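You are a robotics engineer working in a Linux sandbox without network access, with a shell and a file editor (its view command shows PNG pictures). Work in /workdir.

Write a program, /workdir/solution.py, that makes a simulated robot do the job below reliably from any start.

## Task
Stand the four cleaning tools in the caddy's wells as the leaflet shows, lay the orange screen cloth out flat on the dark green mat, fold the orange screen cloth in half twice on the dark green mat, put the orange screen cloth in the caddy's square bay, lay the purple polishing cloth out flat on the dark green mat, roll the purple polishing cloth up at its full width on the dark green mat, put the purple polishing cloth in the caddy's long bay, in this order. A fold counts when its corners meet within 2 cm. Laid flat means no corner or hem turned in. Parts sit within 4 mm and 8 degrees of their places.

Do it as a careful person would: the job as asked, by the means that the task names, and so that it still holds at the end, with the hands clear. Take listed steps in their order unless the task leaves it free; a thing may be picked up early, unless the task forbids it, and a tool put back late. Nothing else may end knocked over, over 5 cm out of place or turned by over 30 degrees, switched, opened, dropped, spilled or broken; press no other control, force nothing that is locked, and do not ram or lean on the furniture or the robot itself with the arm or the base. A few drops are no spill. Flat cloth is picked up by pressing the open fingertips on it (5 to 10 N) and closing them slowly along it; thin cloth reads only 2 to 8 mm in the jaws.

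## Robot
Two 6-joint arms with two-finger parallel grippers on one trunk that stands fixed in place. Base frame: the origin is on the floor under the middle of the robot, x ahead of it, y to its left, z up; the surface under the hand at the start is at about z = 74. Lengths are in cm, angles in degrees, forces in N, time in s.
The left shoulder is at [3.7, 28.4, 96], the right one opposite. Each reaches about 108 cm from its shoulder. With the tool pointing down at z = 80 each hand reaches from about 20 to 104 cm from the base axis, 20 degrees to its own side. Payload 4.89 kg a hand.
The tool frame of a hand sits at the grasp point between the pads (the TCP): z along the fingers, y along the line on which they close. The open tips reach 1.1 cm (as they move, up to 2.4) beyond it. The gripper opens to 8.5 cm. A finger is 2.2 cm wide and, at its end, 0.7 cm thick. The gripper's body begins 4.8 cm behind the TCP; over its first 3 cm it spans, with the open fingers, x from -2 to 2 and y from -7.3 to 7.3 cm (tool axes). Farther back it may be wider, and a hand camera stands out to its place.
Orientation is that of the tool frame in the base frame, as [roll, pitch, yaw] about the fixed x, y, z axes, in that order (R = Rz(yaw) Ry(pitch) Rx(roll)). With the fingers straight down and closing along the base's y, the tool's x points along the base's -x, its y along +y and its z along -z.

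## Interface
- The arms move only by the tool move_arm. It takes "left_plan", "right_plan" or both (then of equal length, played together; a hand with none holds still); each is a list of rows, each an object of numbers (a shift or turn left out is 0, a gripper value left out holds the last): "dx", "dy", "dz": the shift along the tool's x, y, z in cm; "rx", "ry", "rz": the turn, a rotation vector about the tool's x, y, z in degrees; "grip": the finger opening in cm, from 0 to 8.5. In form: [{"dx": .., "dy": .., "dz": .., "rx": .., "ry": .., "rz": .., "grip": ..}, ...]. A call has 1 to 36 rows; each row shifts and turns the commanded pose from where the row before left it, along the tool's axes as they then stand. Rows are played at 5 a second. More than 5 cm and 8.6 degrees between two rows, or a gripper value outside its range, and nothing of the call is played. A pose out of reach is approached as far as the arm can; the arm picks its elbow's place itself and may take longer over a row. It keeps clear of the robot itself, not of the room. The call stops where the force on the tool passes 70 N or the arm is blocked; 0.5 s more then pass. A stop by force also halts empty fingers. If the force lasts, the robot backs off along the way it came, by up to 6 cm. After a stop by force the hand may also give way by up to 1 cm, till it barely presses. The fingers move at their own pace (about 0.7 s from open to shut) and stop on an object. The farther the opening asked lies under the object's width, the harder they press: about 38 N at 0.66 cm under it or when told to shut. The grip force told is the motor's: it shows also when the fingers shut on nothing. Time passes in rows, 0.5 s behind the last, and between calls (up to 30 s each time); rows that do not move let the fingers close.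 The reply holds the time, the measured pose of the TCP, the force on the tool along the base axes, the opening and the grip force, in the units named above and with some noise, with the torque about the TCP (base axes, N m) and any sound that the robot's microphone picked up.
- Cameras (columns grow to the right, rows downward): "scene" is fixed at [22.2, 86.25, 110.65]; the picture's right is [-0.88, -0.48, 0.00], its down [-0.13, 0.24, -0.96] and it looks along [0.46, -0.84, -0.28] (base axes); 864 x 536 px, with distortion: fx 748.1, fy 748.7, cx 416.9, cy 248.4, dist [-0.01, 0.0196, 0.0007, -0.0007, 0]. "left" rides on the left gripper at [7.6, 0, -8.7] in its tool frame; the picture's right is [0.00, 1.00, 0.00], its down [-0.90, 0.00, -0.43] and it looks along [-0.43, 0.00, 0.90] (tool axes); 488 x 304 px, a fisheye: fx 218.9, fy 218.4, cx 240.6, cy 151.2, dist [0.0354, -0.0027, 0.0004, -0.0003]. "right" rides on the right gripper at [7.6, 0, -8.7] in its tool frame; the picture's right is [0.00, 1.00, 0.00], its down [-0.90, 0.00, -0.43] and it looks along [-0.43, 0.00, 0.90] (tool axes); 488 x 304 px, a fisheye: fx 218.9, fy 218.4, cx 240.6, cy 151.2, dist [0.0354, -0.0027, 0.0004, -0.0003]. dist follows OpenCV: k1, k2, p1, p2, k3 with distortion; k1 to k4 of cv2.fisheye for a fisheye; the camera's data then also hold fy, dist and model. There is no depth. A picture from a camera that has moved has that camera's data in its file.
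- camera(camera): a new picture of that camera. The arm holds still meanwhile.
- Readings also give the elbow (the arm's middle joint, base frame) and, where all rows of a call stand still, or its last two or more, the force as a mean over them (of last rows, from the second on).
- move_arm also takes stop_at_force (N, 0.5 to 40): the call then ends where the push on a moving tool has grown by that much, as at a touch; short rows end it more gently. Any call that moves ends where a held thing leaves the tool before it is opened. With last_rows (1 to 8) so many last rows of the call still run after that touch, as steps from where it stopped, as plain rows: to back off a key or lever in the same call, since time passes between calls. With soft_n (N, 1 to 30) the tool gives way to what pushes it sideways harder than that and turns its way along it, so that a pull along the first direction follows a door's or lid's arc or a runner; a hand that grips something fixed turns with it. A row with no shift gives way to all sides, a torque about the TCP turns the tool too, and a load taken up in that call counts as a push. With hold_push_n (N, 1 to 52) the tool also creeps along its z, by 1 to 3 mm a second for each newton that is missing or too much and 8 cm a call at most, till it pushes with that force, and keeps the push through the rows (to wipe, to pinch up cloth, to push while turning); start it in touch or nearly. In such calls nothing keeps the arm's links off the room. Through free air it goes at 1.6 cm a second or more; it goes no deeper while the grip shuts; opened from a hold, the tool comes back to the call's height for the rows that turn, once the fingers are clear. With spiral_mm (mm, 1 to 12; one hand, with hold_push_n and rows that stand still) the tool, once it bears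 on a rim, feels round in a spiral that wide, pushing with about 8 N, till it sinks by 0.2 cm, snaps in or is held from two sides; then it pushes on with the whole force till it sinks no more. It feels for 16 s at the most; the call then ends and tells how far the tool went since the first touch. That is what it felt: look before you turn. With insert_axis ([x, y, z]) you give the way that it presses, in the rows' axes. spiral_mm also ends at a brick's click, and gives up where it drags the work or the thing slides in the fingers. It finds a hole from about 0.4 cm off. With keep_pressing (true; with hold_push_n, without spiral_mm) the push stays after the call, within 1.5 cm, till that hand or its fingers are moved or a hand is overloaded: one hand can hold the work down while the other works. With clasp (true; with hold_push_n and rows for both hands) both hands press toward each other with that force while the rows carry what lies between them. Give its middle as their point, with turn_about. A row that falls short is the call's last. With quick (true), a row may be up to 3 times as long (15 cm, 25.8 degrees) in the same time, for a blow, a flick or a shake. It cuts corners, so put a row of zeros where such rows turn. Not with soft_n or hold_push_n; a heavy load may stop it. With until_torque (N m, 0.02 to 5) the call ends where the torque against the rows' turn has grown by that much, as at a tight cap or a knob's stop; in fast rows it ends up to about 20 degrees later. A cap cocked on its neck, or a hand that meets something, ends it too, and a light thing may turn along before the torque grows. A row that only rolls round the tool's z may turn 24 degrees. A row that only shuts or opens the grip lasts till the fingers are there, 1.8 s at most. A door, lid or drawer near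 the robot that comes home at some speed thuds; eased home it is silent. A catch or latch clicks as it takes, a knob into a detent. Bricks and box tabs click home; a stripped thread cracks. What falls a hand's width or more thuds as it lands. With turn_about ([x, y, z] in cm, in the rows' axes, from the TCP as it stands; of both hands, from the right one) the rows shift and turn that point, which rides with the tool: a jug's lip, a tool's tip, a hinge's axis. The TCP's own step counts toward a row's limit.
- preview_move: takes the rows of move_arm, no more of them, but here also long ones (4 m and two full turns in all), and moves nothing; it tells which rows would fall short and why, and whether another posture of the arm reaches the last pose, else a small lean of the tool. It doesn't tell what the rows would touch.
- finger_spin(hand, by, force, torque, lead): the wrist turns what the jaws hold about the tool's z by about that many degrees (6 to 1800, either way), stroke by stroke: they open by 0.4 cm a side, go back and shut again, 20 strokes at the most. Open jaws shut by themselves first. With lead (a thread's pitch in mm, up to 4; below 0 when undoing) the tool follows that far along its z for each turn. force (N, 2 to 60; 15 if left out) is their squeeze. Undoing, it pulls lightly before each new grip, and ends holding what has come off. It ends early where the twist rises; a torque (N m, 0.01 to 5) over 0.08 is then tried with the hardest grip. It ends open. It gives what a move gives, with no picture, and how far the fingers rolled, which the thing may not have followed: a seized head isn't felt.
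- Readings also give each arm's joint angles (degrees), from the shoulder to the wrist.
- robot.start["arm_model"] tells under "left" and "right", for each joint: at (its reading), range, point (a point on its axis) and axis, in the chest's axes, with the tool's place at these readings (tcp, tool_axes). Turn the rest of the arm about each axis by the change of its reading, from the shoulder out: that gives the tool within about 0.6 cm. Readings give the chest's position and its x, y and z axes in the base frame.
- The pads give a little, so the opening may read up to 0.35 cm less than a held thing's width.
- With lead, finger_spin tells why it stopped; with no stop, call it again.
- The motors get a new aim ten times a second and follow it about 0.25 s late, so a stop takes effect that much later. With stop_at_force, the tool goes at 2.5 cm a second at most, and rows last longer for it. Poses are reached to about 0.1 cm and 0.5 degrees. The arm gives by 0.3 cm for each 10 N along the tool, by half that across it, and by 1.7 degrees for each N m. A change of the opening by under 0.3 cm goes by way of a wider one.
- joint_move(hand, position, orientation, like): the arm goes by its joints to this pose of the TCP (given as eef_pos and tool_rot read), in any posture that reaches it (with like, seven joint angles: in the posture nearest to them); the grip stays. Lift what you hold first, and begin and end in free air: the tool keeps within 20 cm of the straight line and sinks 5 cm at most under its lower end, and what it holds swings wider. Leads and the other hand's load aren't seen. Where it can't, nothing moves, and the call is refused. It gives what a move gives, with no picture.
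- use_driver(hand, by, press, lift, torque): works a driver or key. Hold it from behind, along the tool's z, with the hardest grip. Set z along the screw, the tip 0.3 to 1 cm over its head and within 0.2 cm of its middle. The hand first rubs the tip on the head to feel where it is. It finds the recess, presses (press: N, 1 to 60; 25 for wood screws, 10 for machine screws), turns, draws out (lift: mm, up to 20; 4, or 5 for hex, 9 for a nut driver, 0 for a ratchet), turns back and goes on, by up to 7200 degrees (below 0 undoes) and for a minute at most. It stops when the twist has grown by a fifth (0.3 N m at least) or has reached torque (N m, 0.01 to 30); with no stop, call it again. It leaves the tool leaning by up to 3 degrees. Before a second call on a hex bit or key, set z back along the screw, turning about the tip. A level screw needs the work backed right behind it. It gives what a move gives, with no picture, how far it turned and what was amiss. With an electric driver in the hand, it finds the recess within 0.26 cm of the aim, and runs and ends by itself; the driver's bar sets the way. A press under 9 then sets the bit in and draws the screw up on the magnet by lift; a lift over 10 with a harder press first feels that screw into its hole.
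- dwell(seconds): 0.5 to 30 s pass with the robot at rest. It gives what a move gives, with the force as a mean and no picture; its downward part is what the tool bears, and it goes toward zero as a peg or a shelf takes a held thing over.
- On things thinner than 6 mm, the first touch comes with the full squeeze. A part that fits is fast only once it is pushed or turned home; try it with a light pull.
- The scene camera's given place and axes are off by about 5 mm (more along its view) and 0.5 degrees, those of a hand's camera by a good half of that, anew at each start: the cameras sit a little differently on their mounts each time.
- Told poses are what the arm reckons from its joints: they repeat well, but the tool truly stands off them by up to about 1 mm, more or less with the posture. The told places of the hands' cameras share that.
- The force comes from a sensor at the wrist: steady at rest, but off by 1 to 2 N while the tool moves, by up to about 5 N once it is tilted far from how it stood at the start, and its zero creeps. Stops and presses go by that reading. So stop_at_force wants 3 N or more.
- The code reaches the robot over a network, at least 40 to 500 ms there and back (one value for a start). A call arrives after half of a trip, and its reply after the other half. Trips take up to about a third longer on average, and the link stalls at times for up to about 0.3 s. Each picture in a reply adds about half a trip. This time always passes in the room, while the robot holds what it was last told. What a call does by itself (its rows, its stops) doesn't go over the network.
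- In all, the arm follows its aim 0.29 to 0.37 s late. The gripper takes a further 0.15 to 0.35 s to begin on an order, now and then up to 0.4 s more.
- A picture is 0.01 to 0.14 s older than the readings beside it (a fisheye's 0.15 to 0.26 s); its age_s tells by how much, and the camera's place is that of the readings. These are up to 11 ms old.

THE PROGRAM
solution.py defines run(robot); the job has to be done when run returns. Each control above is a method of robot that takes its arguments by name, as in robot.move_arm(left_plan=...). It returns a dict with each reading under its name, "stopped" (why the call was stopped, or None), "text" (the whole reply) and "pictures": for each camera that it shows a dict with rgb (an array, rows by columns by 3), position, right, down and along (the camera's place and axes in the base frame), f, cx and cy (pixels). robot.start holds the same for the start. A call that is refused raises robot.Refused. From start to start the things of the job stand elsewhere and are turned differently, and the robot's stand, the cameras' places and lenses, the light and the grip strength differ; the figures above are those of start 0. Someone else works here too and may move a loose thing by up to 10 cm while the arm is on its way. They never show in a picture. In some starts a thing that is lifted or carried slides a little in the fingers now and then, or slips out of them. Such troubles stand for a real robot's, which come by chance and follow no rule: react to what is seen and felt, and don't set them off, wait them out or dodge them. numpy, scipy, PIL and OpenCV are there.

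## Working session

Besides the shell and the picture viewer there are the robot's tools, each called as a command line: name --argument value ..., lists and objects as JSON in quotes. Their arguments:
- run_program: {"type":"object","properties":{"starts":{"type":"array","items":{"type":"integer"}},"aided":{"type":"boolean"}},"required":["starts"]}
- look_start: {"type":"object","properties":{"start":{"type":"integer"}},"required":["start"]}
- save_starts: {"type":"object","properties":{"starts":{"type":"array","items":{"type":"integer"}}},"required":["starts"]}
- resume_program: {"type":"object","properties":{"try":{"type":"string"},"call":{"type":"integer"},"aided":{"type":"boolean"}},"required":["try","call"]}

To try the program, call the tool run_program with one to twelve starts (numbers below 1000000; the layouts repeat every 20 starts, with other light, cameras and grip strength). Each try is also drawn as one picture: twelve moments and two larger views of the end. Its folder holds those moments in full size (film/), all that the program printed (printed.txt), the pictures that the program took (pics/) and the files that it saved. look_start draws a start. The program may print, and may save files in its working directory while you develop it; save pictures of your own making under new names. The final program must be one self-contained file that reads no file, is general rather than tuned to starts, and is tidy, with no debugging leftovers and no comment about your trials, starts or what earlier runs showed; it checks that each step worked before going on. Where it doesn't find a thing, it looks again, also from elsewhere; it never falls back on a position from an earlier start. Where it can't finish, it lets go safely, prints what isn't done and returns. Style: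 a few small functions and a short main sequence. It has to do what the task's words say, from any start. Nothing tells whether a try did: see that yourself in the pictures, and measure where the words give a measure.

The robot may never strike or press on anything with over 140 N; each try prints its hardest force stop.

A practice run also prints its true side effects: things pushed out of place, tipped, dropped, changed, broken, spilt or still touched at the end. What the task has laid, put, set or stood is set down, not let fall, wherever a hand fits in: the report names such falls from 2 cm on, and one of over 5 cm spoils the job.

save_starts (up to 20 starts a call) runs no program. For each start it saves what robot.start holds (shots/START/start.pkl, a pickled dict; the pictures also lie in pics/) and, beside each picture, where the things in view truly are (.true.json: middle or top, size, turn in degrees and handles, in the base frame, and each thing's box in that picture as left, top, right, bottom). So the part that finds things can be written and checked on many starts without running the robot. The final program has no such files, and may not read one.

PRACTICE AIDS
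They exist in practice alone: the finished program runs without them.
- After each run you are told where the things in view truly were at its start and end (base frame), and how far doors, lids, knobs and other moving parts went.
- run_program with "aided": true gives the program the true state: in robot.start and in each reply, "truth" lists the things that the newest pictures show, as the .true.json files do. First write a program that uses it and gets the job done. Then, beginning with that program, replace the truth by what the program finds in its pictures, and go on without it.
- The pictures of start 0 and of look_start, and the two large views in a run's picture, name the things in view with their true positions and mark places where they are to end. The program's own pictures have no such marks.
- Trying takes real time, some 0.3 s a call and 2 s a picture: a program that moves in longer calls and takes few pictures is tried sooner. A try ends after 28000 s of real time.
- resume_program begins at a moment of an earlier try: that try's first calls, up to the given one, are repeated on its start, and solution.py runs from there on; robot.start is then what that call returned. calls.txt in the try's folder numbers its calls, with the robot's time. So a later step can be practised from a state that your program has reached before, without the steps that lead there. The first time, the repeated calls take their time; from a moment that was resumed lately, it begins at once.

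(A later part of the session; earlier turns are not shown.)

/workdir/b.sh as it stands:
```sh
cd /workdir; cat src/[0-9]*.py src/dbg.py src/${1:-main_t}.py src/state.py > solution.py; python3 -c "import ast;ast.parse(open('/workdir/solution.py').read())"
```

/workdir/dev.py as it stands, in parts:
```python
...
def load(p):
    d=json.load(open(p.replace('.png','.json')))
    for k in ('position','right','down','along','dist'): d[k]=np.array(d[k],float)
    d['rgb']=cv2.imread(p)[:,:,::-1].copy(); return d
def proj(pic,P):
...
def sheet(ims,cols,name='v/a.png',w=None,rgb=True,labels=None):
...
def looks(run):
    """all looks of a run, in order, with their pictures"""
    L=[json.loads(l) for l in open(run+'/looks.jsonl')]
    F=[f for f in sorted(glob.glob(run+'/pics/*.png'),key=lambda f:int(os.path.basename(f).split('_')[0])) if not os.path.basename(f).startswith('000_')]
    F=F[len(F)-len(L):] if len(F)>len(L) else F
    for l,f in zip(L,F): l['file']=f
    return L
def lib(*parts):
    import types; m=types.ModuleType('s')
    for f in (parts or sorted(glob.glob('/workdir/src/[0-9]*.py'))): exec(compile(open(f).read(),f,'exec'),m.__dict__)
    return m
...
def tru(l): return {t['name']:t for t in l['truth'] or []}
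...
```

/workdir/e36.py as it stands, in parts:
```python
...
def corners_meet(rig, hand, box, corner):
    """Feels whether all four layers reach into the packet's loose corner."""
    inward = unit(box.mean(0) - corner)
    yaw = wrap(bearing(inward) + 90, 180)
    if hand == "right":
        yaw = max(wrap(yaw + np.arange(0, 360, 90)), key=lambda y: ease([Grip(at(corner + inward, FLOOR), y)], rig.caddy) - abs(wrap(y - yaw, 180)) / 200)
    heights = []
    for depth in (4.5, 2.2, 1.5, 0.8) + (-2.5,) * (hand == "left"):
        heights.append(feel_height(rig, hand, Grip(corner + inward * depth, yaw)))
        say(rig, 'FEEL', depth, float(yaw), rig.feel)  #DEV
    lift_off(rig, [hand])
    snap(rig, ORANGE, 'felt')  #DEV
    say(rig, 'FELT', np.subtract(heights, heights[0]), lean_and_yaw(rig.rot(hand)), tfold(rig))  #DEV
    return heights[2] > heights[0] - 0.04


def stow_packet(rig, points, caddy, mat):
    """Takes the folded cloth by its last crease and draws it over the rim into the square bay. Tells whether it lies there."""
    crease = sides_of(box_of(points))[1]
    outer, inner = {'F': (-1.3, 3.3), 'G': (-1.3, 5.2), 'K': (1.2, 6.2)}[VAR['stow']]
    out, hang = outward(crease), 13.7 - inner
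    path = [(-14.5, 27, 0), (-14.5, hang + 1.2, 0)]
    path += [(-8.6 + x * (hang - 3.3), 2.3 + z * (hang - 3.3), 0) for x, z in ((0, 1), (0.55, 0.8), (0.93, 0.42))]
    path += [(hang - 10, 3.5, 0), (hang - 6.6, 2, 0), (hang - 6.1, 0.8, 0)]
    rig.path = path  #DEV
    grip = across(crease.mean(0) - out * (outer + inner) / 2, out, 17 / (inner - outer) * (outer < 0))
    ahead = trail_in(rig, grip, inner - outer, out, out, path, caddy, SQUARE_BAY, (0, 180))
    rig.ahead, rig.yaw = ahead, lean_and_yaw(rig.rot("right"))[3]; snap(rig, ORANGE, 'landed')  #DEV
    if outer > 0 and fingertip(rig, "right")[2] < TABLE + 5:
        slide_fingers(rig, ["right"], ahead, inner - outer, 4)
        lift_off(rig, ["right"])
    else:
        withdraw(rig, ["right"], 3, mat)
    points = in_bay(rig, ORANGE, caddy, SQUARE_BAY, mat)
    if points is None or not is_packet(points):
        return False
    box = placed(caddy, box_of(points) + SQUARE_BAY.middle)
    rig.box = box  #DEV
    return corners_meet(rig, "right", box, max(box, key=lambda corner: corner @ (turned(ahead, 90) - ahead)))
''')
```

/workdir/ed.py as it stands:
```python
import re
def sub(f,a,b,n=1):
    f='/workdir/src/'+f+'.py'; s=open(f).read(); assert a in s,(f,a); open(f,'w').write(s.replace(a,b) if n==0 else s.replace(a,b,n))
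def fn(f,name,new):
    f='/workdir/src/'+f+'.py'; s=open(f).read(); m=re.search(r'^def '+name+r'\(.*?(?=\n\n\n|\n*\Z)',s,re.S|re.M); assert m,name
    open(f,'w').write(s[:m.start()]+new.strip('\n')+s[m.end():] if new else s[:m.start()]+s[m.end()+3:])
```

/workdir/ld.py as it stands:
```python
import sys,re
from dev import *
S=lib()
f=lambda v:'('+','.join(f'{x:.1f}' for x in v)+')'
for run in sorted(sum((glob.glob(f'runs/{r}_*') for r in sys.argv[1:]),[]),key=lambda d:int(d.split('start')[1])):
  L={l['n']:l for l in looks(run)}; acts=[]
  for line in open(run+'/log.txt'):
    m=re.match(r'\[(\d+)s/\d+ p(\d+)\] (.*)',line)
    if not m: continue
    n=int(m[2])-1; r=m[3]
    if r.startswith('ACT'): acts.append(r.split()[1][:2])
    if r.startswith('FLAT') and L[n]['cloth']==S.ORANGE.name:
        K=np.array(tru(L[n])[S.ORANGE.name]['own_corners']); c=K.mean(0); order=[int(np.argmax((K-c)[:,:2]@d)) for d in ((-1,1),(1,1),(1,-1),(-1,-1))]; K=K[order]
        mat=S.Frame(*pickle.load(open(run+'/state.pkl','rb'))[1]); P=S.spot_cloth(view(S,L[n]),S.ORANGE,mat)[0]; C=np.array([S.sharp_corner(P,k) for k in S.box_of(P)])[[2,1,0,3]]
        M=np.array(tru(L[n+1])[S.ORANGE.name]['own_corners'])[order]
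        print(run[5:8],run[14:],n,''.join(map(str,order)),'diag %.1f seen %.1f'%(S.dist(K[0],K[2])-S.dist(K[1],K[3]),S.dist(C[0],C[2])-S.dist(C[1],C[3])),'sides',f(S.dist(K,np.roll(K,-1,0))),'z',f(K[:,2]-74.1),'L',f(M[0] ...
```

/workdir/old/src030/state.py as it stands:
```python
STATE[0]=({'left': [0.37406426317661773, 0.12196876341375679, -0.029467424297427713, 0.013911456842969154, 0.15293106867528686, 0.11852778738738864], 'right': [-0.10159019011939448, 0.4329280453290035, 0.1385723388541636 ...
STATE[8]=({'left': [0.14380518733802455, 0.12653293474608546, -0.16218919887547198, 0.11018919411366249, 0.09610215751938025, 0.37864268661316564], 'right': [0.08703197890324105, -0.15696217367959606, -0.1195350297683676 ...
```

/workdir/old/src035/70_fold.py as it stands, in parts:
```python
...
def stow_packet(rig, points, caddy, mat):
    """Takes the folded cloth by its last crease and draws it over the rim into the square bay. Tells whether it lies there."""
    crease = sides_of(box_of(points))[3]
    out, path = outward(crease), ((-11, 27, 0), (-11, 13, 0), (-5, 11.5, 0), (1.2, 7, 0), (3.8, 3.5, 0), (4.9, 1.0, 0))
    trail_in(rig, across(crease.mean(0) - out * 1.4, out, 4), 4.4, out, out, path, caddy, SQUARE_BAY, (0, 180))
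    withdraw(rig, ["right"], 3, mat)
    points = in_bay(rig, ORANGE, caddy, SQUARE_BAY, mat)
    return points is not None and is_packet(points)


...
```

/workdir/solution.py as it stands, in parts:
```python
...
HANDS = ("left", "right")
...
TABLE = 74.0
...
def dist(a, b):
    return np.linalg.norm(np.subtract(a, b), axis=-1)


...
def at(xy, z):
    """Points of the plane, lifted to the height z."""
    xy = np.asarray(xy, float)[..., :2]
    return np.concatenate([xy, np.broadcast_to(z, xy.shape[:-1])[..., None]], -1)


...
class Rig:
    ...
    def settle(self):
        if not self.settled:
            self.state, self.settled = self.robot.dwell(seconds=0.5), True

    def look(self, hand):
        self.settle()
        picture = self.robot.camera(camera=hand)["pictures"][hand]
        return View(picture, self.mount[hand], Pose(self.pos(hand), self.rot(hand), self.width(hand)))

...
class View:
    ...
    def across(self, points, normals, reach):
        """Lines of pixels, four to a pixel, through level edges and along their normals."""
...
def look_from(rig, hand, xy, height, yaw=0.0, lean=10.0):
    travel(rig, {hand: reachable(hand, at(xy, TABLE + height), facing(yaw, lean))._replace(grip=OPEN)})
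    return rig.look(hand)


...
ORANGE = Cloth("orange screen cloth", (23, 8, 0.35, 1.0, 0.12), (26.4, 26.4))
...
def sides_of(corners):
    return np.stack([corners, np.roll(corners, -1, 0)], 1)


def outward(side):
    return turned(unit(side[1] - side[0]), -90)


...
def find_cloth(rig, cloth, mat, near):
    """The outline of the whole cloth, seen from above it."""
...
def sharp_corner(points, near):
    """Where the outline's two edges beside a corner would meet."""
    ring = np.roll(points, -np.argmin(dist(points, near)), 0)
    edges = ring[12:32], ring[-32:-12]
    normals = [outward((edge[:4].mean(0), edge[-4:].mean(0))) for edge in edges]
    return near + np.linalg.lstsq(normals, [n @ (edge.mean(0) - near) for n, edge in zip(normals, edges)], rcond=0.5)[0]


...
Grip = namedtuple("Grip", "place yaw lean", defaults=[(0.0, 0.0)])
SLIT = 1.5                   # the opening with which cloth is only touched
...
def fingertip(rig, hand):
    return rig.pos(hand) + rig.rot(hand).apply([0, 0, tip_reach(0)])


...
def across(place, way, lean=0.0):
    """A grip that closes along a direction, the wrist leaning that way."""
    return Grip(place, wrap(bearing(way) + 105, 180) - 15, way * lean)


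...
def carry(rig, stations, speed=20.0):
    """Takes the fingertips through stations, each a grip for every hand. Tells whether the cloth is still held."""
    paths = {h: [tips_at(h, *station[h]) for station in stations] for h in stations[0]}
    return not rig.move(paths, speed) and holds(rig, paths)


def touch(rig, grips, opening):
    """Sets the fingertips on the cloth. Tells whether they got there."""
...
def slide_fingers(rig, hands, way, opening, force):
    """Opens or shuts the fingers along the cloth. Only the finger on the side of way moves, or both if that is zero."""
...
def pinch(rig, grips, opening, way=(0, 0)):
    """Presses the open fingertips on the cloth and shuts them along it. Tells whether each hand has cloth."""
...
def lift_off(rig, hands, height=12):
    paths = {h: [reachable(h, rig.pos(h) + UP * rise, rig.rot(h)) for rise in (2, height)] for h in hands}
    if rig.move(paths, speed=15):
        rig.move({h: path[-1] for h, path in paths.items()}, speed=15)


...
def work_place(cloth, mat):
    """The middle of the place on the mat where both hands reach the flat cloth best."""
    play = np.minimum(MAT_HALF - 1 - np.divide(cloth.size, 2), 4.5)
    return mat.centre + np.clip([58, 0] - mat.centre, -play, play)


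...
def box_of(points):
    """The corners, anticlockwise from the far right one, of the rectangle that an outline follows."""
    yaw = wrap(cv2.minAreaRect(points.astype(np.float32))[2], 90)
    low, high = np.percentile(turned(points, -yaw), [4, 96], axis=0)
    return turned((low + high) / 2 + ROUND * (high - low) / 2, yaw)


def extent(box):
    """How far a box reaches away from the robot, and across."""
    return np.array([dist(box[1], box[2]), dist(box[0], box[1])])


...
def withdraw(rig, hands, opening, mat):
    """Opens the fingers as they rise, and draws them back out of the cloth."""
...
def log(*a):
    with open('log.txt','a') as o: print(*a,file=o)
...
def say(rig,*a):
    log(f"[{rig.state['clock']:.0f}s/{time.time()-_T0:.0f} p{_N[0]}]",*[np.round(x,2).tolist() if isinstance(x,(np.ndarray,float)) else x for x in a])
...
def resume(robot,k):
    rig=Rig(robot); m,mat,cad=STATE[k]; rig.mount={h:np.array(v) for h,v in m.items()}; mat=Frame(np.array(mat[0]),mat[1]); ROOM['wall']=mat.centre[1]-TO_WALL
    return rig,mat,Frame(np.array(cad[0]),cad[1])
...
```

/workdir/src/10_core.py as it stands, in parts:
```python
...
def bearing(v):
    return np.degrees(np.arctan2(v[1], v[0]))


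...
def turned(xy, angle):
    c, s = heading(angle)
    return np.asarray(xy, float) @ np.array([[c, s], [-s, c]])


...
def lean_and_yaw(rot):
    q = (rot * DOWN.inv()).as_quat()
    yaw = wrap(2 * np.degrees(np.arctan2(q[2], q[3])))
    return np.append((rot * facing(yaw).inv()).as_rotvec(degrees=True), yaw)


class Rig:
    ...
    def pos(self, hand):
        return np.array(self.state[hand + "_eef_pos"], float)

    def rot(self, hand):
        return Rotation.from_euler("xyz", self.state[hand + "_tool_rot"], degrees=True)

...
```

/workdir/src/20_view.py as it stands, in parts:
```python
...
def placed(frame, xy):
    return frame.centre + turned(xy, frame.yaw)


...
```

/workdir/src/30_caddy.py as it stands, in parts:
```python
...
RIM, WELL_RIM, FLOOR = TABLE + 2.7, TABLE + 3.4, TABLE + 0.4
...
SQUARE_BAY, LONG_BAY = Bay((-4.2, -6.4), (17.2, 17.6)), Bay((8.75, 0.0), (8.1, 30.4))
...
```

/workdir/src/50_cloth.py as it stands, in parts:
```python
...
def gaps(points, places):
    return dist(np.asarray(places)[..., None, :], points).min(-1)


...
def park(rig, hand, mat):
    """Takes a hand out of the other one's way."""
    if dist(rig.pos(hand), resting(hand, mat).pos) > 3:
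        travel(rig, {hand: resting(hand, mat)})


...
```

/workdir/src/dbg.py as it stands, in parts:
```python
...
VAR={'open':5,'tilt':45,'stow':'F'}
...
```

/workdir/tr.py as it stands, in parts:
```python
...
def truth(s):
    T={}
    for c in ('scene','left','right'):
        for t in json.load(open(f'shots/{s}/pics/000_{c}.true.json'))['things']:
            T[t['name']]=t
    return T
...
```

```bash
cd /workdir && cat > src/main_r.py <<'E'
PATIENCE=690
def kk(rig,tag,hands=()):
    rig.settle(); rig.look('scene'); K=np.array(rig.truth[ORANGE.name]['own_corners'])
    if not hasattr(rig,'order'):
        L=sorted(range(4),key=lambda i:-K[i,1]); rig.order=sorted(L[:2],key=lambda i:K[i,2])+sorted(L[2:],key=lambda i:-K[i,2])
    K=K[rig.order]; f=lambda v:'('+','.join(f'{x:.1f}' for x in v)+')'
    say(rig,'KK',tag,f(K[0]-[0,0,74]),*[f(K[i]-K[0]) for i in (1,2,3)],float(dist(K[:,None],K).max()),rig.truth[ORANGE.name]['top_z']-74)
    for h in hands: rig.look(h)
def side_view(rig,place):
    look_from(rig,'right',place+[-17,-1],11,0,-35); 
def carry_fold(rig,sides,hem,share,tilt,rest,short,lean=2.4,outer=0.8,see=None):
    def grip_on(edge,shift,lean=0.0): return across(edge[0]+share*(edge[1]-edge[0])+out*shift,out,lean)
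    out,way=outward(sides[3]),dist(sides[3].mean(0),sides[1].mean(0))
    pinch(rig,{'left':grip_on(sides[3],(outer-hem)/2,lean)},hem+outer,out); kk(rig,'pinch',['left'])
    start,g=fingertip(rig,'left')[:2],grip_on(sides[1][::-1],short)
    arc=((0,1.5),(0.15,0.2*way),(0.4,0.33*way),(0.6,0.33*way),(0.95,0.16*way),(1,rest))
    carry(rig,[{'left':Grip(at(start+(g.place-start)*s,TABLE+h),g.yaw,-out*tilt*s)} for s,h in arc],speed=8); kk(rig,'held',HANDS)
def pin_stroke(rig,pin,way,lean,opening=7.5):
    if touch(rig,{'left':across(pin+way*SLIT/2,way,-lean)},SLIT): slide_fingers(rig,['left'],way,opening,6)
    kk(rig,'stroked',HANDS); lift_off(rig,['left'],8)
def main(robot):
    rig,mat,rig.caddy=resume(robot,K_); rig.cloth=ORANGE.name
    P=find_cloth(rig,ORANGE,mat,work_place(ORANGE,mat)); C=np.array([sharp_corner(P,c) for c in box_of(P)]); sides=sides_of(C); kk(rig,'f1')
    trial(rig,mat,P,C,sides,outward(sides[1]))
E
cat > tr.sh <<'E'
# tr.sh K  (trial body on stdin)
cd /workdir; sh b.sh main_r; echo "K_=$1" >> solution.py; echo "def trial(rig,mat,P,C,sides,left):" >> solution.py; sed 's/^/    /' >> solution.py; python3 -c "import ast;ast.parse(open('/workdir/solution.py').read())"
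E
cat > rl.sh <<'E'
cd /workdir; d=$(ls -d runs/[0-9]* | sort | tail -1); grep -v TXT $d/log.txt | sed 's/^\[[^]]* p/[/' | cut -c1-220
E
sh tr.sh 18 <<'E'
side_view(rig,C[2]-left*3)
carry_fold(rig,sides,4.6,0.5,60,1.2,4.0)
withdraw(rig,['left'],3,mat); kk(rig,'set',HANDS)
pin_stroke(rig,C[2]+[2.0,0]-left*5.8,left,4); kk(rig,'end',HANDS)
E
```

```text
(no output)
```

resume_program --try "036_start18" --call 207 --aided true

```text
start 18: the program ran to its end; ended at 446 s after 31 calls; force stops 0; side effects: none; picture: runs/040_start18/film.png
truly, at the start (base frame, cm): cleaning caddy middle [72.4, -34.1, 75.7], turned -95.0 degrees; swab tube middle [77.5, -6.0, 78.2], turned -124.0 degrees; screen cleaner bottle middle [65.3, -13.0, 80.2], turned 72.0 degrees; keyboard brush middle [70.7, -16.0, 80.0], turned -90.0 degrees; air blower middle [92.1, -14.9, 80.3], turned 2.0 degrees; orange screen cloth middle [67.4, 43.4, 76.1], its own corners [[70.4, 44.3, 74.1], [72.1, 36.3, 74.1], [69.4, 31.6, 76.4], [56.5, 50.1, 74.2]], 33% lying open; dark green mat top [74.8, 7.0, 74.0], turned -90.0 degrees; caddy's square bay top [66.4, -29.3, 74.4], turned -95.0 degrees; purple polishing cloth middle [90.8, 45.7, 75.9], its own corners [[86.8, 42.5, 74.1], [91.2, 36.1, 76.7], [98.4, 41.6, 74.1], [89.6, 49.5, 80.1]], 30% lying open; caddy's long bay top [71.6, -42.8, 74.4], turned -95.0 degrees
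truly, at the end (base frame, cm): cleaning caddy middle [72.3, -33.9, 75.7], turned -94.0 degrees; swab tube middle [78.1, -28.0, 78.6], turned -121.0 degrees; screen cleaner bottle middle [85.4, -25.0, 80.6], turned 76.0 degrees; keyboard brush middle [77.5, -36.3, 80.4], turned -90.0 degrees; air blower middle [84.2, -32.7, 80.7], turned 12.0 degrees; orange screen cloth middle [76.9, 2.5, 74.4], its own corners [[70.4, 15.9, 74.4], [70.2, 14.9, 74.4], [71.1, -10.9, 74.8], [71.3, -10.3, 74.6]], 49% lying open; dark green mat top [74.8, 7.0, 74.0], turned -90.0 degrees; caddy's square bay top [66.2, -29.2, 74.4], turned -94.0 degrees; purple polishing cloth middle [90.8, 45.7, 75.9], its own corners [[86.8, 42.5, 74.1], [91.2, 36.1, 76.7], [98.4, 41.6, 74.1], [89.6, 49.5, 80.1]], 30% lying open; caddy's long bay top [71.6, -42.6, 74.4], turned -94.0 degrees
```

```bash
cd /workdir && sh rl.sh; cat dev.py
```

```text
[2] KK f1 (70.5,16.0,0.4) (-0.2,-1.0,0.0) (0.6,-26.9,0.4) (0.8,-26.3,0.2) 26.91 1.3
   SHORT 425.6 [(array([77.52045405, -9.33259301, 78.19789479]), array([76.63, -7.01, 93.54]))]
[4] KK pinch (70.5,16.0,0.4) (-0.2,-1.0,0.0) (0.6,-26.9,0.4) (0.8,-26.3,0.2) 26.91 1.3
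   SHORT 428.9 [(array([76.96227671, 14.12314242, 76.4       ]), array([76.61, -6.95, 88.93]))]
[6] KK held (70.5,16.0,0.4) (-0.2,-1.0,0.0) (0.6,-26.9,0.4) (0.8,-26.3,0.2) 26.91 1.3
[9] KK set (70.5,16.0,0.4) (-0.2,-1.0,0.0) (0.6,-26.9,0.4) (0.8,-26.3,0.2) 26.91 1.3
[12] KK stroked (70.4,15.8,0.4) (-0.2,-1.0,0.0) (0.7,-26.7,0.4) (0.9,-26.1,0.2) 26.71 1.2
[15] KK end (70.4,15.9,0.4) (-0.2,-1.0,0.0) (0.7,-26.8,0.4) (0.9,-26.2,0.2) 26.81 1.2
import json,cv2,numpy as np,glob,os,pickle
def load(p):
    d=json.load(open(p.replace('.png','.json')))
    for k in ('position','right','down','along','dist'): d[k]=np.array(d[k],float)
    d['rgb']=cv2.imread(p)[:,:,::-1].copy(); return d
def proj(pic,P):
    P=np.asarray(P,float); q=(P-pic['position'])@np.array([pic['right'],pic['down'],pic['along']]).T
    k=pic['dist']
    if pic['model']=='fisheye':
        r=np.hypot(q[...,0],q[...,1])+1e-9; t=np.arctan2(r,q[...,2]); t2=t*t
        s=t*(1+t2*(k[0]+t2*(k[1]+t2*(k[2]+t2*k[3]))))/r; x,y=q[...,0]*s,q[...,1]*s
    else:
        a,b=q[...,0]/q[...,2],q[...,1]/q[...,2]; r=a*a+b*b; s=1+r*(k[0]+r*(k[1]+r*k[4]))
        x=a*s+2*k[2]*a*b+k[3]*(r+2*a*a); y=b*s+k[2]*(r+2*b*b)+2*k[3]*a*b
    return np.stack([pic['cx']+pic['f']*x,pic['cy']+pic['fy']*y],-1)
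def top(pic,c,half,z,res=0.05,yaw=0):
    """up = +x, left = +y"""
    g=np.arange(half,-half,-res); X,Y=np.meshgrid(g,g,indexing='ij'); a=np.radians(yaw)
    P=np.stack([c[0]+X*np.cos(a)-Y*np.sin(a),c[1]+X*np.sin(a)+Y*np.cos(a),0*X+z],-1)
    uv=proj(pic,P).astype(np.float32)
    return cv2.remap(pic['rgb'],uv[...,0],uv[...,1],cv2.INTER_CUBIC)
def sheet(ims,cols,name='v/a.png',w=None,rgb=True,labels=None):
    if w: ims=[cv2.resize(i,(w,int(round(i.shape[0]*w/i.shape[1]))),interpolation=cv2.INTER_AREA) for i in ims]
    H=max(i.shape[0] for i in ims);W=max(i.shape[1] for i in ims)
    rows=-(-len(ims)//cols); o=np.zeros((rows*H,cols*W,3),np.uint8)
    for k,i in enumerate(ims):
        if i.ndim==2: i=np.dstack([i]*3)
        o[k//cols*H:k//cols*H+i.shape[0],k%cols*W:k%cols*W+i.shape[1]]=i
        if labels: cv2.putText(o,str(labels[k]),(k%cols*W+4,k//cols*H+H-6),0,.45,(255,0,0),1,cv2.LINE_AA)
    cv2.imwrite(name,o[:,:,::-1] if rgb else o)
def looks(run):
    """all looks of a run, in order, with their pictures"""
    L=[json.loads(l) for l in open(run+'/looks.jsonl')]
    F=[f for f in sorted(glob.glob(run+'/pics/*.png'),key=lambda f:int(os.path.basename(f).split('_')[0])) if not os.path.basename(f).startswith('000_')]
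    F=F[len(F)-len(L):] if len(F)>len(L) else F
    for l,f in zip(L,F): l['file']=f
    return L
def lib(*parts):
    import types; m=types.ModuleType('s')
    for f in (parts or sorted(glob.glob('/workdir/src/[0-9]*.py'))): exec(compile(open(f).read(),f,'exec'),m.__dict__)
    return m
def view(S,l,mount=None):
    return S.View(load(l['file']),np.array(l['mount']) if mount is None else mount,S.Pose(np.array(l['pos']),S.Rotation.from_euler('xyz',l['rot'],degrees=True),l['width']))
def u8(v): return np.clip(v.rgb,0,255).astype(np.uint8)
def tru(l): return {t['name']:t for t in l['truth'] or []}
np.set_printoptions(precision=2,suppress=True,linewidth=200)
def cloth_top(S,l,cloth,half=21,res=.14,marks=True,centre=None):
    v=view(S,l); P,whole=S.spot_cloth(v,cloth,S.Frame(np.array([55.,5]),0)); c=centre if centre is not None else (S.middle_of(P) if P is not None else v.eye[:2])
    G=S.grid(c,half,res)[::-1,::-1]; im=np.clip(S.sample(v.rgb,v.pixels(S.at(G,74.2)))*(1.1 if cloth is S.ORANGE else 1.5),0,255).astype(np.uint8)
    px=lambda p:tuple(np.round(((c+half-np.array(p)[:2])/res)[::-1]).astype(int).tolist())
    if marks and P is not None:
        for p in P[::3]: cv2.circle(im,px(p),0,(255,255,255))
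        if S.area(P)>.6*np.prod(cloth.size):
            K=S.spread_corners(P,cloth.size); cv2.polylines(im,[np.array([px(k) for k in K])],True,(255,255,0))
    t=tru(l).get(cloth.name)
    if t:
        for k in t['own_corners']: cv2.circle(im,px(k),2,(0,255,0),-1)
    return im
```

```bash
cd /workdir && sh tr.sh 18 <<'E'
carry_fold(rig,sides,4.6,0.5,60,1.2,4.0)
withdraw(rig,['left'],3,mat); kk(rig,'set',HANDS)
pin_stroke(rig,C[2]+[2.0,0]-left*5.8,left,4); kk(rig,'end',HANDS)
E
cat > zv.py <<'E'
import sys
from dev import *
# zv.py [run] : crops round the orange cloth of all looks in the last run
S=lib(); run=sorted(glob.glob('runs/[0-9]*'))[-1] if len(sys.argv)<2 or sys.argv[1]=='-' else glob.glob('runs/'+sys.argv[1]+'*')[0]
hands=sys.argv[2].split(',') if len(sys.argv)>2 else ('scene','left'); ims=[];lab=[]; K=None
sel=eval(sys.argv[3]) if len(sys.argv)>3 else range(2,99)
for l in looks(run):
    t=tru(l).get(os.environ.get('C',S.ORANGE.name))
    if t: K=np.array(t['own_corners']); c=np.array(t['centre'])
    if K is None or l['hand'] not in hands or l['n'] not in sel: continue
    p=load(l['file']); c3=np.array([c[0],c[1],75.5]); m=proj(p,c3); h=float(os.environ.get('H',10))*p['f']/np.linalg.norm(c3-p['position'])
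    M=np.array([[h/150,0,m[0]-h],[0,h/150,m[1]-h*0.7]]); ims.append(cv2.warpAffine(p['rgb'],M,(300,210),flags=cv2.WARP_INVERSE_MAP|cv2.INTER_CUBIC)); lab.append(l['n'])
sheet(ims,4,labels=lab)
E
```

```text
(no output)
```

resume_program --try "036_start18" --call 207 --aided true

```text
start 18: the program ran to its end; ended at 458 s after 33 calls; force stops 0; side effects: none; picture: runs/041_start18/film.png
truly, at the start (base frame, cm): cleaning caddy middle [72.4, -34.1, 75.7], turned -95.0 degrees; swab tube middle [77.5, -6.0, 78.2], turned -124.0 degrees; screen cleaner bottle middle [65.3, -13.0, 80.2], turned 72.0 degrees; keyboard brush middle [70.7, -16.0, 80.0], turned -90.0 degrees; air blower middle [92.1, -14.9, 80.3], turned 2.0 degrees; orange screen cloth middle [67.4, 43.4, 76.1], its own corners [[70.4, 44.3, 74.1], [72.1, 36.3, 74.1], [69.4, 31.6, 76.4], [56.5, 50.1, 74.2]], 33% lying open; dark green mat top [74.8, 7.0, 74.0], turned -90.0 degrees; caddy's square bay top [66.4, -29.3, 74.4], turned -95.0 degrees; purple polishing cloth middle [90.8, 45.7, 75.9], its own corners [[86.8, 42.5, 74.1], [91.2, 36.1, 76.7], [98.4, 41.6, 74.1], [89.6, 49.5, 80.1]], 30% lying open; caddy's long bay top [71.6, -42.8, 74.4], turned -95.0 degrees
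truly, at the end (base frame, cm): cleaning caddy middle [72.3, -33.9, 75.7], turned -94.0 degrees; swab tube middle [78.1, -28.0, 78.6], turned -121.0 degrees; screen cleaner bottle middle [85.4, -25.0, 80.6], turned 76.0 degrees; keyboard brush middle [77.5, -36.3, 80.4], turned -90.0 degrees; air blower middle [84.2, -32.7, 80.7], turned 12.0 degrees; orange screen cloth middle [76.8, 9.3, 74.6], its own corners [[70.5, 15.9, 74.4], [70.2, 15.1, 74.4], [70.8, 16.4, 74.7], [70.3, 14.1, 74.9]], 25% lying open; dark green mat top [74.8, 7.0, 74.0], turned -90.0 degrees; caddy's square bay top [66.2, -29.2, 74.4], turned -94.0 degrees; purple polishing cloth middle [90.8, 45.7, 75.9], its own corners [[86.8, 42.5, 74.1], [91.2, 36.1, 76.7], [98.4, 41.6, 74.1], [89.6, 49.5, 80.1]], 30% lying open; caddy's long bay top [71.6, -42.6, 74.4], turned -94.0 degrees
```

```bash
cd /workdir && sh rl.sh; python3 zv.py
```

```text
[2] KK f1 (70.5,16.0,0.4) (-0.2,-1.0,0.0) (0.6,-26.9,0.4) (0.8,-26.3,0.2) 26.91 1.3
[2] pinched [0.33] [0.12]
[3] KK pinch (70.5,15.8,0.4) (-0.2,-0.9,0.0) (2.5,-26.4,0.7) (2.0,-25.6,0.0) 26.53 2.5
[5] KK held (70.5,15.8,0.4) (-0.2,-0.9,0.0) (0.4,-2.7,2.8) (0.8,-4.2,3.0) 5.22 4.4
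[8] KK set (70.5,15.8,0.4) (-0.3,-0.8,0.0) (0.3,0.3,1.1) (0.0,-1.6,0.7) 1.96 2.4
[11] KK stroked (70.5,15.9,0.4) (-0.3,-0.8,0.1) (0.3,0.5,0.4) (-0.2,-2.1,1.0) 2.71 2.4
[14] KK end (70.5,15.9,0.4) (-0.3,-0.8,0.0) (0.3,0.5,0.3) (-0.2,-1.8,0.5) 2.36 2.4
```

View /workdir/v/a.png

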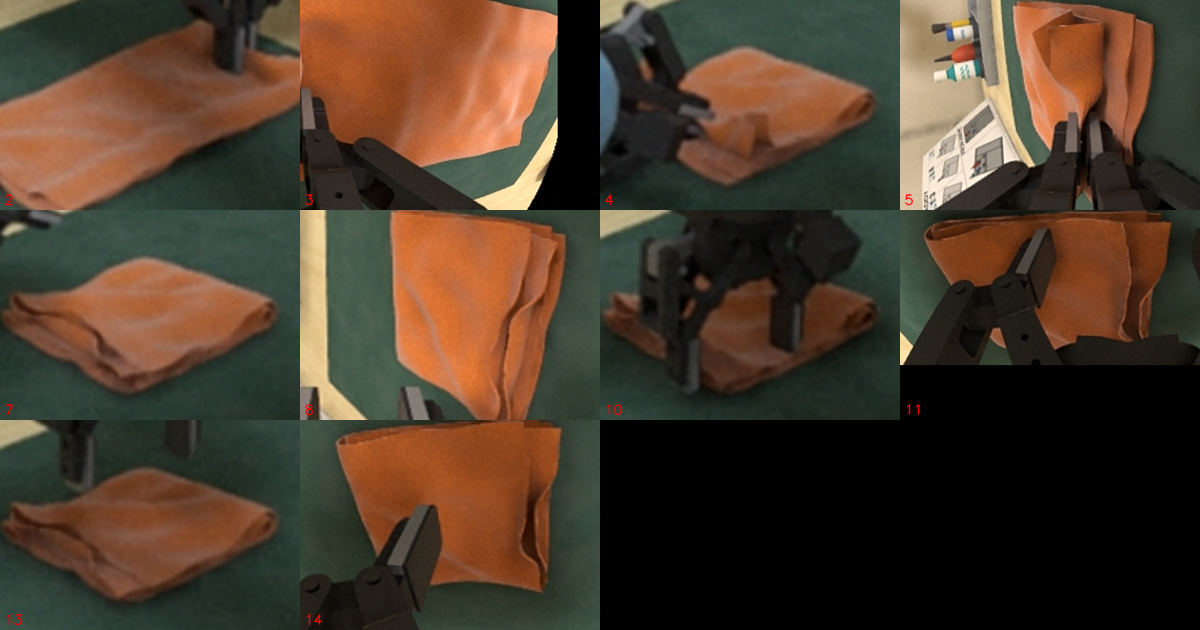

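```bash
cd /workdir && python3 ld.py 036 | head -40; python3 - <<'E'
from ed import *
sub('70_fold',"crease = sides_of(box_of(points))[1]","crease = sides_of(box_of(points))[3]")
sub('70_fold',"outer, inner = {'F': (-1.3, 3.3), 'G': (-1.3, 5.2), 'K': (1.2, 6.2)}[VAR['stow']]","outer, inner = -1.3, VAR['inner']")
sub('70_fold',"corner @ (turned(ahead, 90) - ahead)","corner @ (turned(ahead, -90) - ahead)")
sub('70_fold',"for depth in (4.5, 2.2, 1.5, 0.8) + (-2.5,) * (hand == \"left\"):","for depth in (4.5, 2.2, 1.5):")
E
cat >> src/main_r.py <<'E'
def kb(rig,tag):
    rig.settle(); rig.look('right'); K=np.array(rig.truth[ORANGE.name]['own_corners'])[rig.order]; f=lambda v:'('+','.join(f'{x:.1f}' for x in v)+')'
    yaw=lean_and_yaw(rig.rot('right'))[3]-rig.yaw0 if tag=='over' else bearing(rig.ahead)+90
    K=np.c_[turned(K[:,:2]-placed(rig.caddy,SQUARE_BAY.middle),-yaw),K[:,2]-FLOOR]
    say(rig,'KB',tag,f(K[0]),*[f(K[i]-K[0]) for i in (1,2,3)],float(dist(K[:,None],K).max()),rig.truth[ORANGE.name]['top_z']-FLOOR)
_p=pinch
def pinch(rig,g,*a):
    r=_p(rig,g,*a); rig.yaw0=lean_and_yaw(rig.rot('right'))[3]
    if list(g)==['right']: kk(rig,'spinch',['right'])
    return r
def snap(rig,c,tag=''):
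    rig.settle(); rig.look('scene')
    if tag in('over','landed','felt') and rig.pos('right')[1]<-15 and rig.pos('right')[2]<104 and hasattr(rig,'yaw0') and rig.pos('left')[1]>35: kb(rig,tag)
def stow(rig,mat,**v):
    VAR.update(v); P=find_cloth(rig,ORANGE,mat,rig.pos('left')[:2]-[0,6]); say(rig,'box',extent(box_of(P)),gaps(P,box_of(P))); park(rig,'left',mat); stow_packet(rig,P,rig.caddy,mat)
E
sed -i 's/grep -v TXT/grep -v -e TXT -e FEEL/' rl.sh
sh tr.sh 18 <<'E'
carry_fold(rig,sides,4.6,0.58,60,1.2,4.0)
withdraw(rig,['left'],3,mat); kk(rig,'set',['left'])
stow(rig,mat,inner=4.2)
E
```

```text
036 0 44 0123 diag -0.9 seen 0.4 sides (24.7,26.5,26.5,25.4) z (1.6,0.0,0.0,0.0) L (1.9,0.6,1.9) R (-0.8,1.5,-0.1) la la dr
036 0 67 1230 diag 1.4 seen 1.1 sides (25.6,26.1,25.5,25.6) z (0.0,0.0,1.0,1.2) L (-1.2,-0.2,0.2) R (0.1,1.3,1.9) la la pa
036 0 81 2301 diag 1.3 seen 2.1 sides (26.3,25.9,25.1,25.8) z (0.0,0.9,1.3,0.2) L (0.1,0.9,-0.1) R (-0.8,1.2,0.6) ha la dr
036 1 58 3012 diag -1.2 seen -0.2 sides (25.7,25.8,25.5,26.2) z (0.0,0.4,0.8,1.8) L (-0.4,-1.3,0.1) R (0.3,-0.4,1.9) pa sm un
036 5 61 2301 diag 1.6 seen 0.9 sides (26.2,26.0,26.4,25.7) z (0.0,1.4,0.5,0.0) L (-0.4,0.3,0.4) R (-1.1,1.2,-0.1) la dr pa
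036 11 45 3012 diag -0.9 seen -0.7 sides (26.0,26.2,26.2,26.6) z (0.8,0.0,0.0,0.4) L (-0.3,-0.6,0.9) R (0.3,-0.7,0.5) ha la la
036 11 85 3210 diag 0.4 seen 0.3 sides (26.5,26.6,26.3,26.1) z (0.0,0.0,0.5,0.0) L (-0.3,-0.3,0.1) R (-0.1,0.7,0.1) la la pa
036 12 52 0321 diag 1.0 seen 0.1 sides (26.0,25.8,25.8,25.6) z (0.0,0.0,0.0,1.5) L (1.1,0.3,0.0) R (-0.4,1.2,1.3) ha la la
036 12 86 0123 diag 1.6 seen 1.8 sides (25.8,26.1,25.5,26.5) z (0.5,0.0,0.5,0.0) L (-0.3,0.8,0.7) R (-1.0,1.1,0.0) pa sm un
036 13 46 1230 diag 0.8 seen 0.4 sides (26.1,26.9,25.4,25.8) z (0.0,0.0,0.0,0.9) L (0.3,-0.4,0.2) R (0.7,0.5,0.3) ha la dr
036 13 81 2103 diag 0.3 seen 0.3 sides (25.6,26.3,26.2,25.9) z (0.5,0.2,0.4,0.1) L (-0.2,0.4,1.1) R (-0.3,0.2,0.5) la la dr
036 15 76 3012 diag 0.2 seen 0.8 sides (25.8,25.6,25.4,25.5) z (0.7,0.3,0.8,0.2) L (-1.0,-0.9,1.0) R (-0.2,-0.5,0.3) pa sm un
036 16 47 0123 diag -0.4 seen -0.6 sides (25.9,26.7,26.3,25.7) z (0.0,0.0,0.0,0.7) L (-0.3,0.0,0.1) R (-0.2,0.6,1.3) pa sm ce
036 16 66 2301 diag 1.1 seen 1.1 sides (25.4,26.4,26.2,26.3) z (0.0,0.2,0.3,0.3) L (-0.1,0.6,0.1) R (-0.9,0.9,0.4) un la dr
036 17 54 1230 diag -1.2 seen -1.8 sides (26.4,26.6,24.8,25.8) z (0.0,0.0,0.0,1.3) L (-0.2,-0.5,0.1) R (-0.8,0.0,1.4) la la dr
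036 18 47 1032 diag -1.1 seen -0.8 sides (26.5,26.2,25.8,25.8) z (0.0,0.0,0.0,0.2) L (-0.2,-1.0,0.0) R (-0.2,-0.6,0.2) ha la dr
036 18 96 3210 diag 0.0 seen 0.3 sides (25.8,26.6,25.9,25.3) z (0.8,0.2,0.0,0.0) L (-0.4,-1.1,0.9) R (0.4,0.9,0.2) la la dr
036 19 43 1230 diag -0.6 seen -1.3 sides (25.1,26.7,26.0,25.9) z (0.0,0.0,0.0,1.0) L (-0.2,-0.4,0.1) R (0.3,-0.1,0.6) ha ha la
036 19 61 3012 diag 0.1 seen -0.5 sides (26.4,26.7,26.0,26.1) z (0.0,0.3,0.0,0.0) L (-0.3,0.1,0.3) R (-0.4,0.5,0.1) ha la dr
036 19 77 1230 diag -1.5 seen -1.2 sides (26.2,25.6,26.1,25.8) z (0.0,0.0,0.0,0.5) L (-0.8,-0.4,-0.6) R (-0.2,-0.9,0.6) ha la dr
```

resume_program --try "036_start18" --call 207 --aided true

```text
start 18: the program ran to its end; ended at 504 s after 55 calls; force stops 0; side effects: none; picture: runs/042_start18/film.png
truly, at the start (base frame, cm): cleaning caddy middle [72.4, -34.1, 75.7], turned -95.0 degrees; swab tube middle [77.5, -6.0, 78.2], turned -124.0 degrees; screen cleaner bottle middle [65.3, -13.0, 80.2], turned 72.0 degrees; keyboard brush middle [70.7, -16.0, 80.0], turned -90.0 degrees; air blower middle [92.1, -14.9, 80.3], turned 2.0 degrees; orange screen cloth middle [67.4, 43.4, 76.1], its own corners [[70.4, 44.3, 74.1], [72.1, 36.3, 74.1], [69.4, 31.6, 76.4], [56.5, 50.1, 74.2]], 33% lying open; dark green mat top [74.8, 7.0, 74.0], turned -90.0 degrees; caddy's square bay top [66.4, -29.3, 74.4], turned -95.0 degrees; purple polishing cloth middle [90.8, 45.7, 75.9], its own corners [[86.8, 42.5, 74.1], [91.2, 36.1, 76.7], [98.4, 41.6, 74.1], [89.6, 49.5, 80.1]], 30% lying open; caddy's long bay top [71.6, -42.8, 74.4], turned -95.0 degrees
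truly, at the end (base frame, cm): cleaning caddy middle [72.3, -33.9, 75.7], turned -94.0 degrees; swab tube middle [78.1, -28.0, 78.6], turned -121.0 degrees; screen cleaner bottle middle [85.4, -25.0, 80.6], turned 76.0 degrees; keyboard brush middle [77.5, -36.3, 80.4], turned -90.0 degrees; air blower middle [84.2, -32.7, 80.7], turned 12.0 degrees; orange screen cloth middle [66.6, -28.7, 75.0], its own corners [[61.5, -20.4, 74.8], [61.7, -21.3, 74.8], [62.6, -20.9, 75.3], [63.3, -22.8, 75.2]], 26% lying open; dark green mat top [74.8, 7.0, 74.0], turned -90.0 degrees; caddy's square bay top [66.2, -29.2, 74.4], turned -94.0 degrees; purple polishing cloth middle [90.8, 45.7, 75.9], its own corners [[86.8, 42.5, 74.1], [91.2, 36.1, 76.7], [98.4, 41.6, 74.1], [89.6, 49.5, 80.1]], 30% lying open; caddy's long bay top [71.6, -42.6, 74.4], turned -94.0 degrees
```

```bash
cd /workdir && sh rl.sh; python3 zv.py - scene,left,right
```

```text
[2] KK f1 (70.5,16.0,0.4) (-0.2,-1.0,0.0) (0.6,-26.9,0.4) (0.8,-26.3,0.2) 26.91 1.3
[2] pinched [0.33] [0.13]
[3] KK pinch (70.5,15.9,0.4) (-0.2,-1.0,0.0) (2.2,-26.8,-0.3) (2.6,-25.9,-0.3) 26.89 2.5
[5] KK held (70.5,15.9,0.4) (-0.2,-1.0,0.0) (0.4,-1.4,2.5) (2.1,-2.8,2.9) 4.55 3.7
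[8] KK set (70.5,15.9,0.4) (-0.3,-0.9,0.0) (0.3,0.1,0.9) (0.8,-1.7,0.7) 2.0 2.8
[10] box [13.43, 13.73] [0.47, 0.46, 0.41, 0.4]
[10] pinched [0.79] [0.29]
[11] KK spinch (70.4,16.0,0.4) (-0.2,-0.7,0.0) (0.5,0.4,0.6) (1.0,-1.4,0.6) 1.87 3.1
[15] KB landed (-5.7,8.3,0.7) (0.3,-0.8,-0.2) (1.2,-0.4,0.7) (2.3,-2.1,0.3) 3.13 3.7
[16] ACT bay [8.36, 7.38] [14.1, 13.29] [1.16, 1.09, 0.34, 0.6] TF [0.9 1.3 1.5 2.1 2.4 3.2] top 3.8
[18] KB felt (-5.5,8.2,0.4) (0.3,-0.9,0.0) (1.1,-0.4,0.5) (2.0,-2.2,0.4) 3.03 3.4
[18] FELT [0.0, -0.07, 1.13] [0.08, 0.05, 0.0, 33.0] TF [0.9 1.1 1.3 2.  2.2 3. ] top 3.8
```

View /workdir/v/a.png

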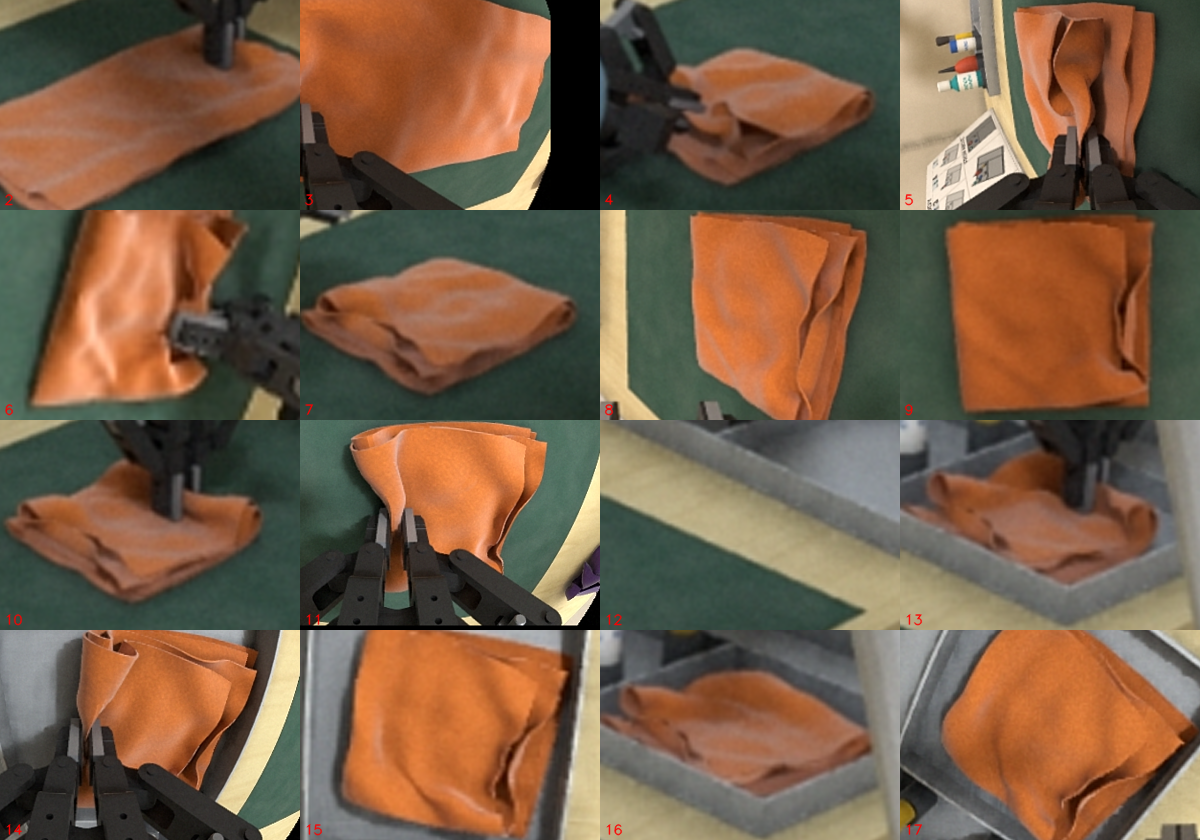

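```bash
cd /workdir && python3 lc.py 036 felt,over,landed | grep -v f1 | grep -B1 -A1 -E "over [FG]" | grep -v "^--" | cut -c5-120 | head -54; python3 - <<'E'
from dev import *
S=lib(); L=looks('runs/042_start18')
print(np.array(tru(L[12])[S.ORANGE.name]['own_corners']))
p=load(L[12]['file']); c=np.array(tru(L[12])[S.ORANGE.name]['centre']); m=proj(p,c).astype(int); print(m,c)
sheet([cv2.resize(p['rgb'][max(m[1]-70,0):m[1]+50,m[0]-70:m[0]+70],None,fx=3,fy=3,interpolation=cv2.INTER_CUBIC)],1)
E
```

```text
 90 felt  (6.5,7.1,0.1) | (-0.9,1.4,0.3) (-0.7,1.2,0.3) (-0.2,-0.3,0.9) 
 93 over F[0.56] [0.27] (5.8,15.2,15.1) | (-0.4,0.6,-0.2) (-1.5,0.5,-0.7) (-1.6,1.4,1.3) 
 94 landed  (6.4,6.0,0.1) | (-0.8,1.0,0.6) (-1.8,1.4,0.9) (-2.0,-0.2,1.2) 
 62 felt  (-7.0,-3.2,0.4) | (0.7,-2.3,-0.3) (0.5,-2.1,-0.2) (0.1,-1.9,0.9)
 64 over G[0.68] [0.3] (5.9,15.1,18.6) | (0.7,0.3,-0.8) (0.3,0.3,-0.7) (0.6,2.4,-0.1) 
 65 landed  (6.5,5.8,0.4) | (0.2,1.1,0.1) (-0.1,1.2,0.2) (0.0,1.2,1.2) 
 56 felt  (-3.4,-4.1,0.3) | (-0.2,-2.1,-0.2) (-2.6,-2.0,-0.2) (-2.1,-2.0,1.4)
 58 over F[0.44] [0.32] (3.9,13.8,16.3) | (1.1,0.5,-0.9) (1.9,3.0,-0.6) (0.9,4.2,0.1) 
 59 landed  (3.9,5.5,0.4) | (1.5,1.1,-0.1) (3.7,0.6,0.1) (2.4,0.5,1.9) 
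 90 felt  (-6.6,-4.7,0.1) | (2.5,-1.3,0.0) (2.0,-1.4,0.2) (0.8,0.4,0.3)
 92 over G[0.81] [0.27] (6.1,12.5,15.0) | (-1.1,1.3,0.7) (-1.9,2.5,0.3) (-0.8,2.8,3.2) 
 93 landed  (7.0,8.7,0.7) | (-1.5,-0.1,0.8) (-2.4,0.1,1.6) (-0.8,-2.5,0.3) 
 50 felt  (-6.4,-4.3,0.4) | (0.0,-0.6,0.2) (0.5,-1.0,0.8) (1.7,0.1,1.2)
 52 over G[0.73] [0.3] (4.8,14.4,16.7) | (1.8,1.1,0.7) (1.0,2.3,0.8) (1.1,3.9,3.1) 
 53 landed  (5.9,7.1,0.6) | (1.0,-0.4,0.1) (0.2,-0.1,0.8) (0.0,-1.4,1.0) 
 80 felt  (-6.2,-1.7,0.1) | (0.9,-3.6,0.0) (0.9,-3.8,0.2) (-0.1,-3.5,0.3)
 82 over F[0.4] [0.38] (4.2,12.2,17.0) | (0.9,1.5,-2.5) (0.9,2.9,-2.3) (3.4,4.2,-1.1) 
 83 landed  (5.9,5.9,0.1) | (-0.1,1.4,0.2) (-0.5,1.7,0.4) (1.3,0.9,0.4) 
 63 felt  (6.4,8.7,0.2) | (0.6,-0.5,0.2) (-0.2,-0.6,0.6) (1.0,-2.3,1.4) 
 66 over F[0.76] [0.48] (3.4,14.1,12.6) | (3.1,-0.4,4.4) (2.2,2.2,4.7) (3.3,4.2,8.5) 
 67 landed  (4.5,8.4,2.0) | (2.9,-3.3,-1.6) (1.7,-3.3,-1.2) (3.5,-6.4,-0.3) 
 51 felt  (-6.1,-4.6,0.1) | (0.6,-1.9,0.0) (1.3,-2.2,0.1) (-0.5,-0.6,0.6)
 53 over F[0.35] [0.27] (5.1,12.7,15.7) | (0.0,0.7,-1.3) (-1.1,2.3,-1.5) (1.3,3.6,0.7) 
 54 landed  (6.1,6.4,0.1) | (-0.2,1.5,0.0) (-1.3,1.8,0.6) (0.9,-0.4,1.1) 
 100 felt  (-6.1,-4.3,0.1) | (0.7,-1.8,0.0) (0.8,-2.4,0.1) (-0.8,-0.2,0.0)
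 102 over G[0.79] [0.27] (5.0,12.4,16.1) | (0.1,0.8,-0.3) (0.7,3.0,-0.4) (1.8,1.6,2.5) 
 103 landed  (5.7,8.1,0.1) | (0.8,-0.2,0.2) (0.4,0.0,0.9) (2.1,-2.6,0.0) 
 47 felt  (-7.0,-3.2,0.1) | (0.5,-1.0,0.1) (0.2,-1.3,0.7) (0.4,-1.1,1.1)
 49 over G[0.72] [0.21] (6.2,14.1,17.1) | (0.3,0.1,0.7) (0.6,2.1,0.7) (0.7,2.3,1.4) 
 50 landed  (6.9,6.9,0.1) | (0.2,-0.6,0.1) (0.0,-0.2,0.8) (-0.3,-0.2,1.2) 
 81 felt  (-6.3,-4.7,0.1) | (0.8,-2.2,0.0) (1.3,-2.6,0.6) (-1.0,-0.5,0.8)
 83 over F[0.35] [0.22] (4.8,11.9,16.2) | (0.5,0.5,-1.3) (0.1,3.7,-1.6) (2.3,3.4,0.7) 
 84 landed  (4.2,5.2,0.2) | (2.1,1.9,-0.1) (1.3,2.4,1.1) (3.6,-0.1,0.2) 
[[ 61.6 -13.2  89.2]
 [ 61.5 -13.2  90.3]
 [ 62.4 -12.7  89.9]
 [ 63.3 -13.   92. ]]
[501 165] [ 67.2 -14.   96.9]
```

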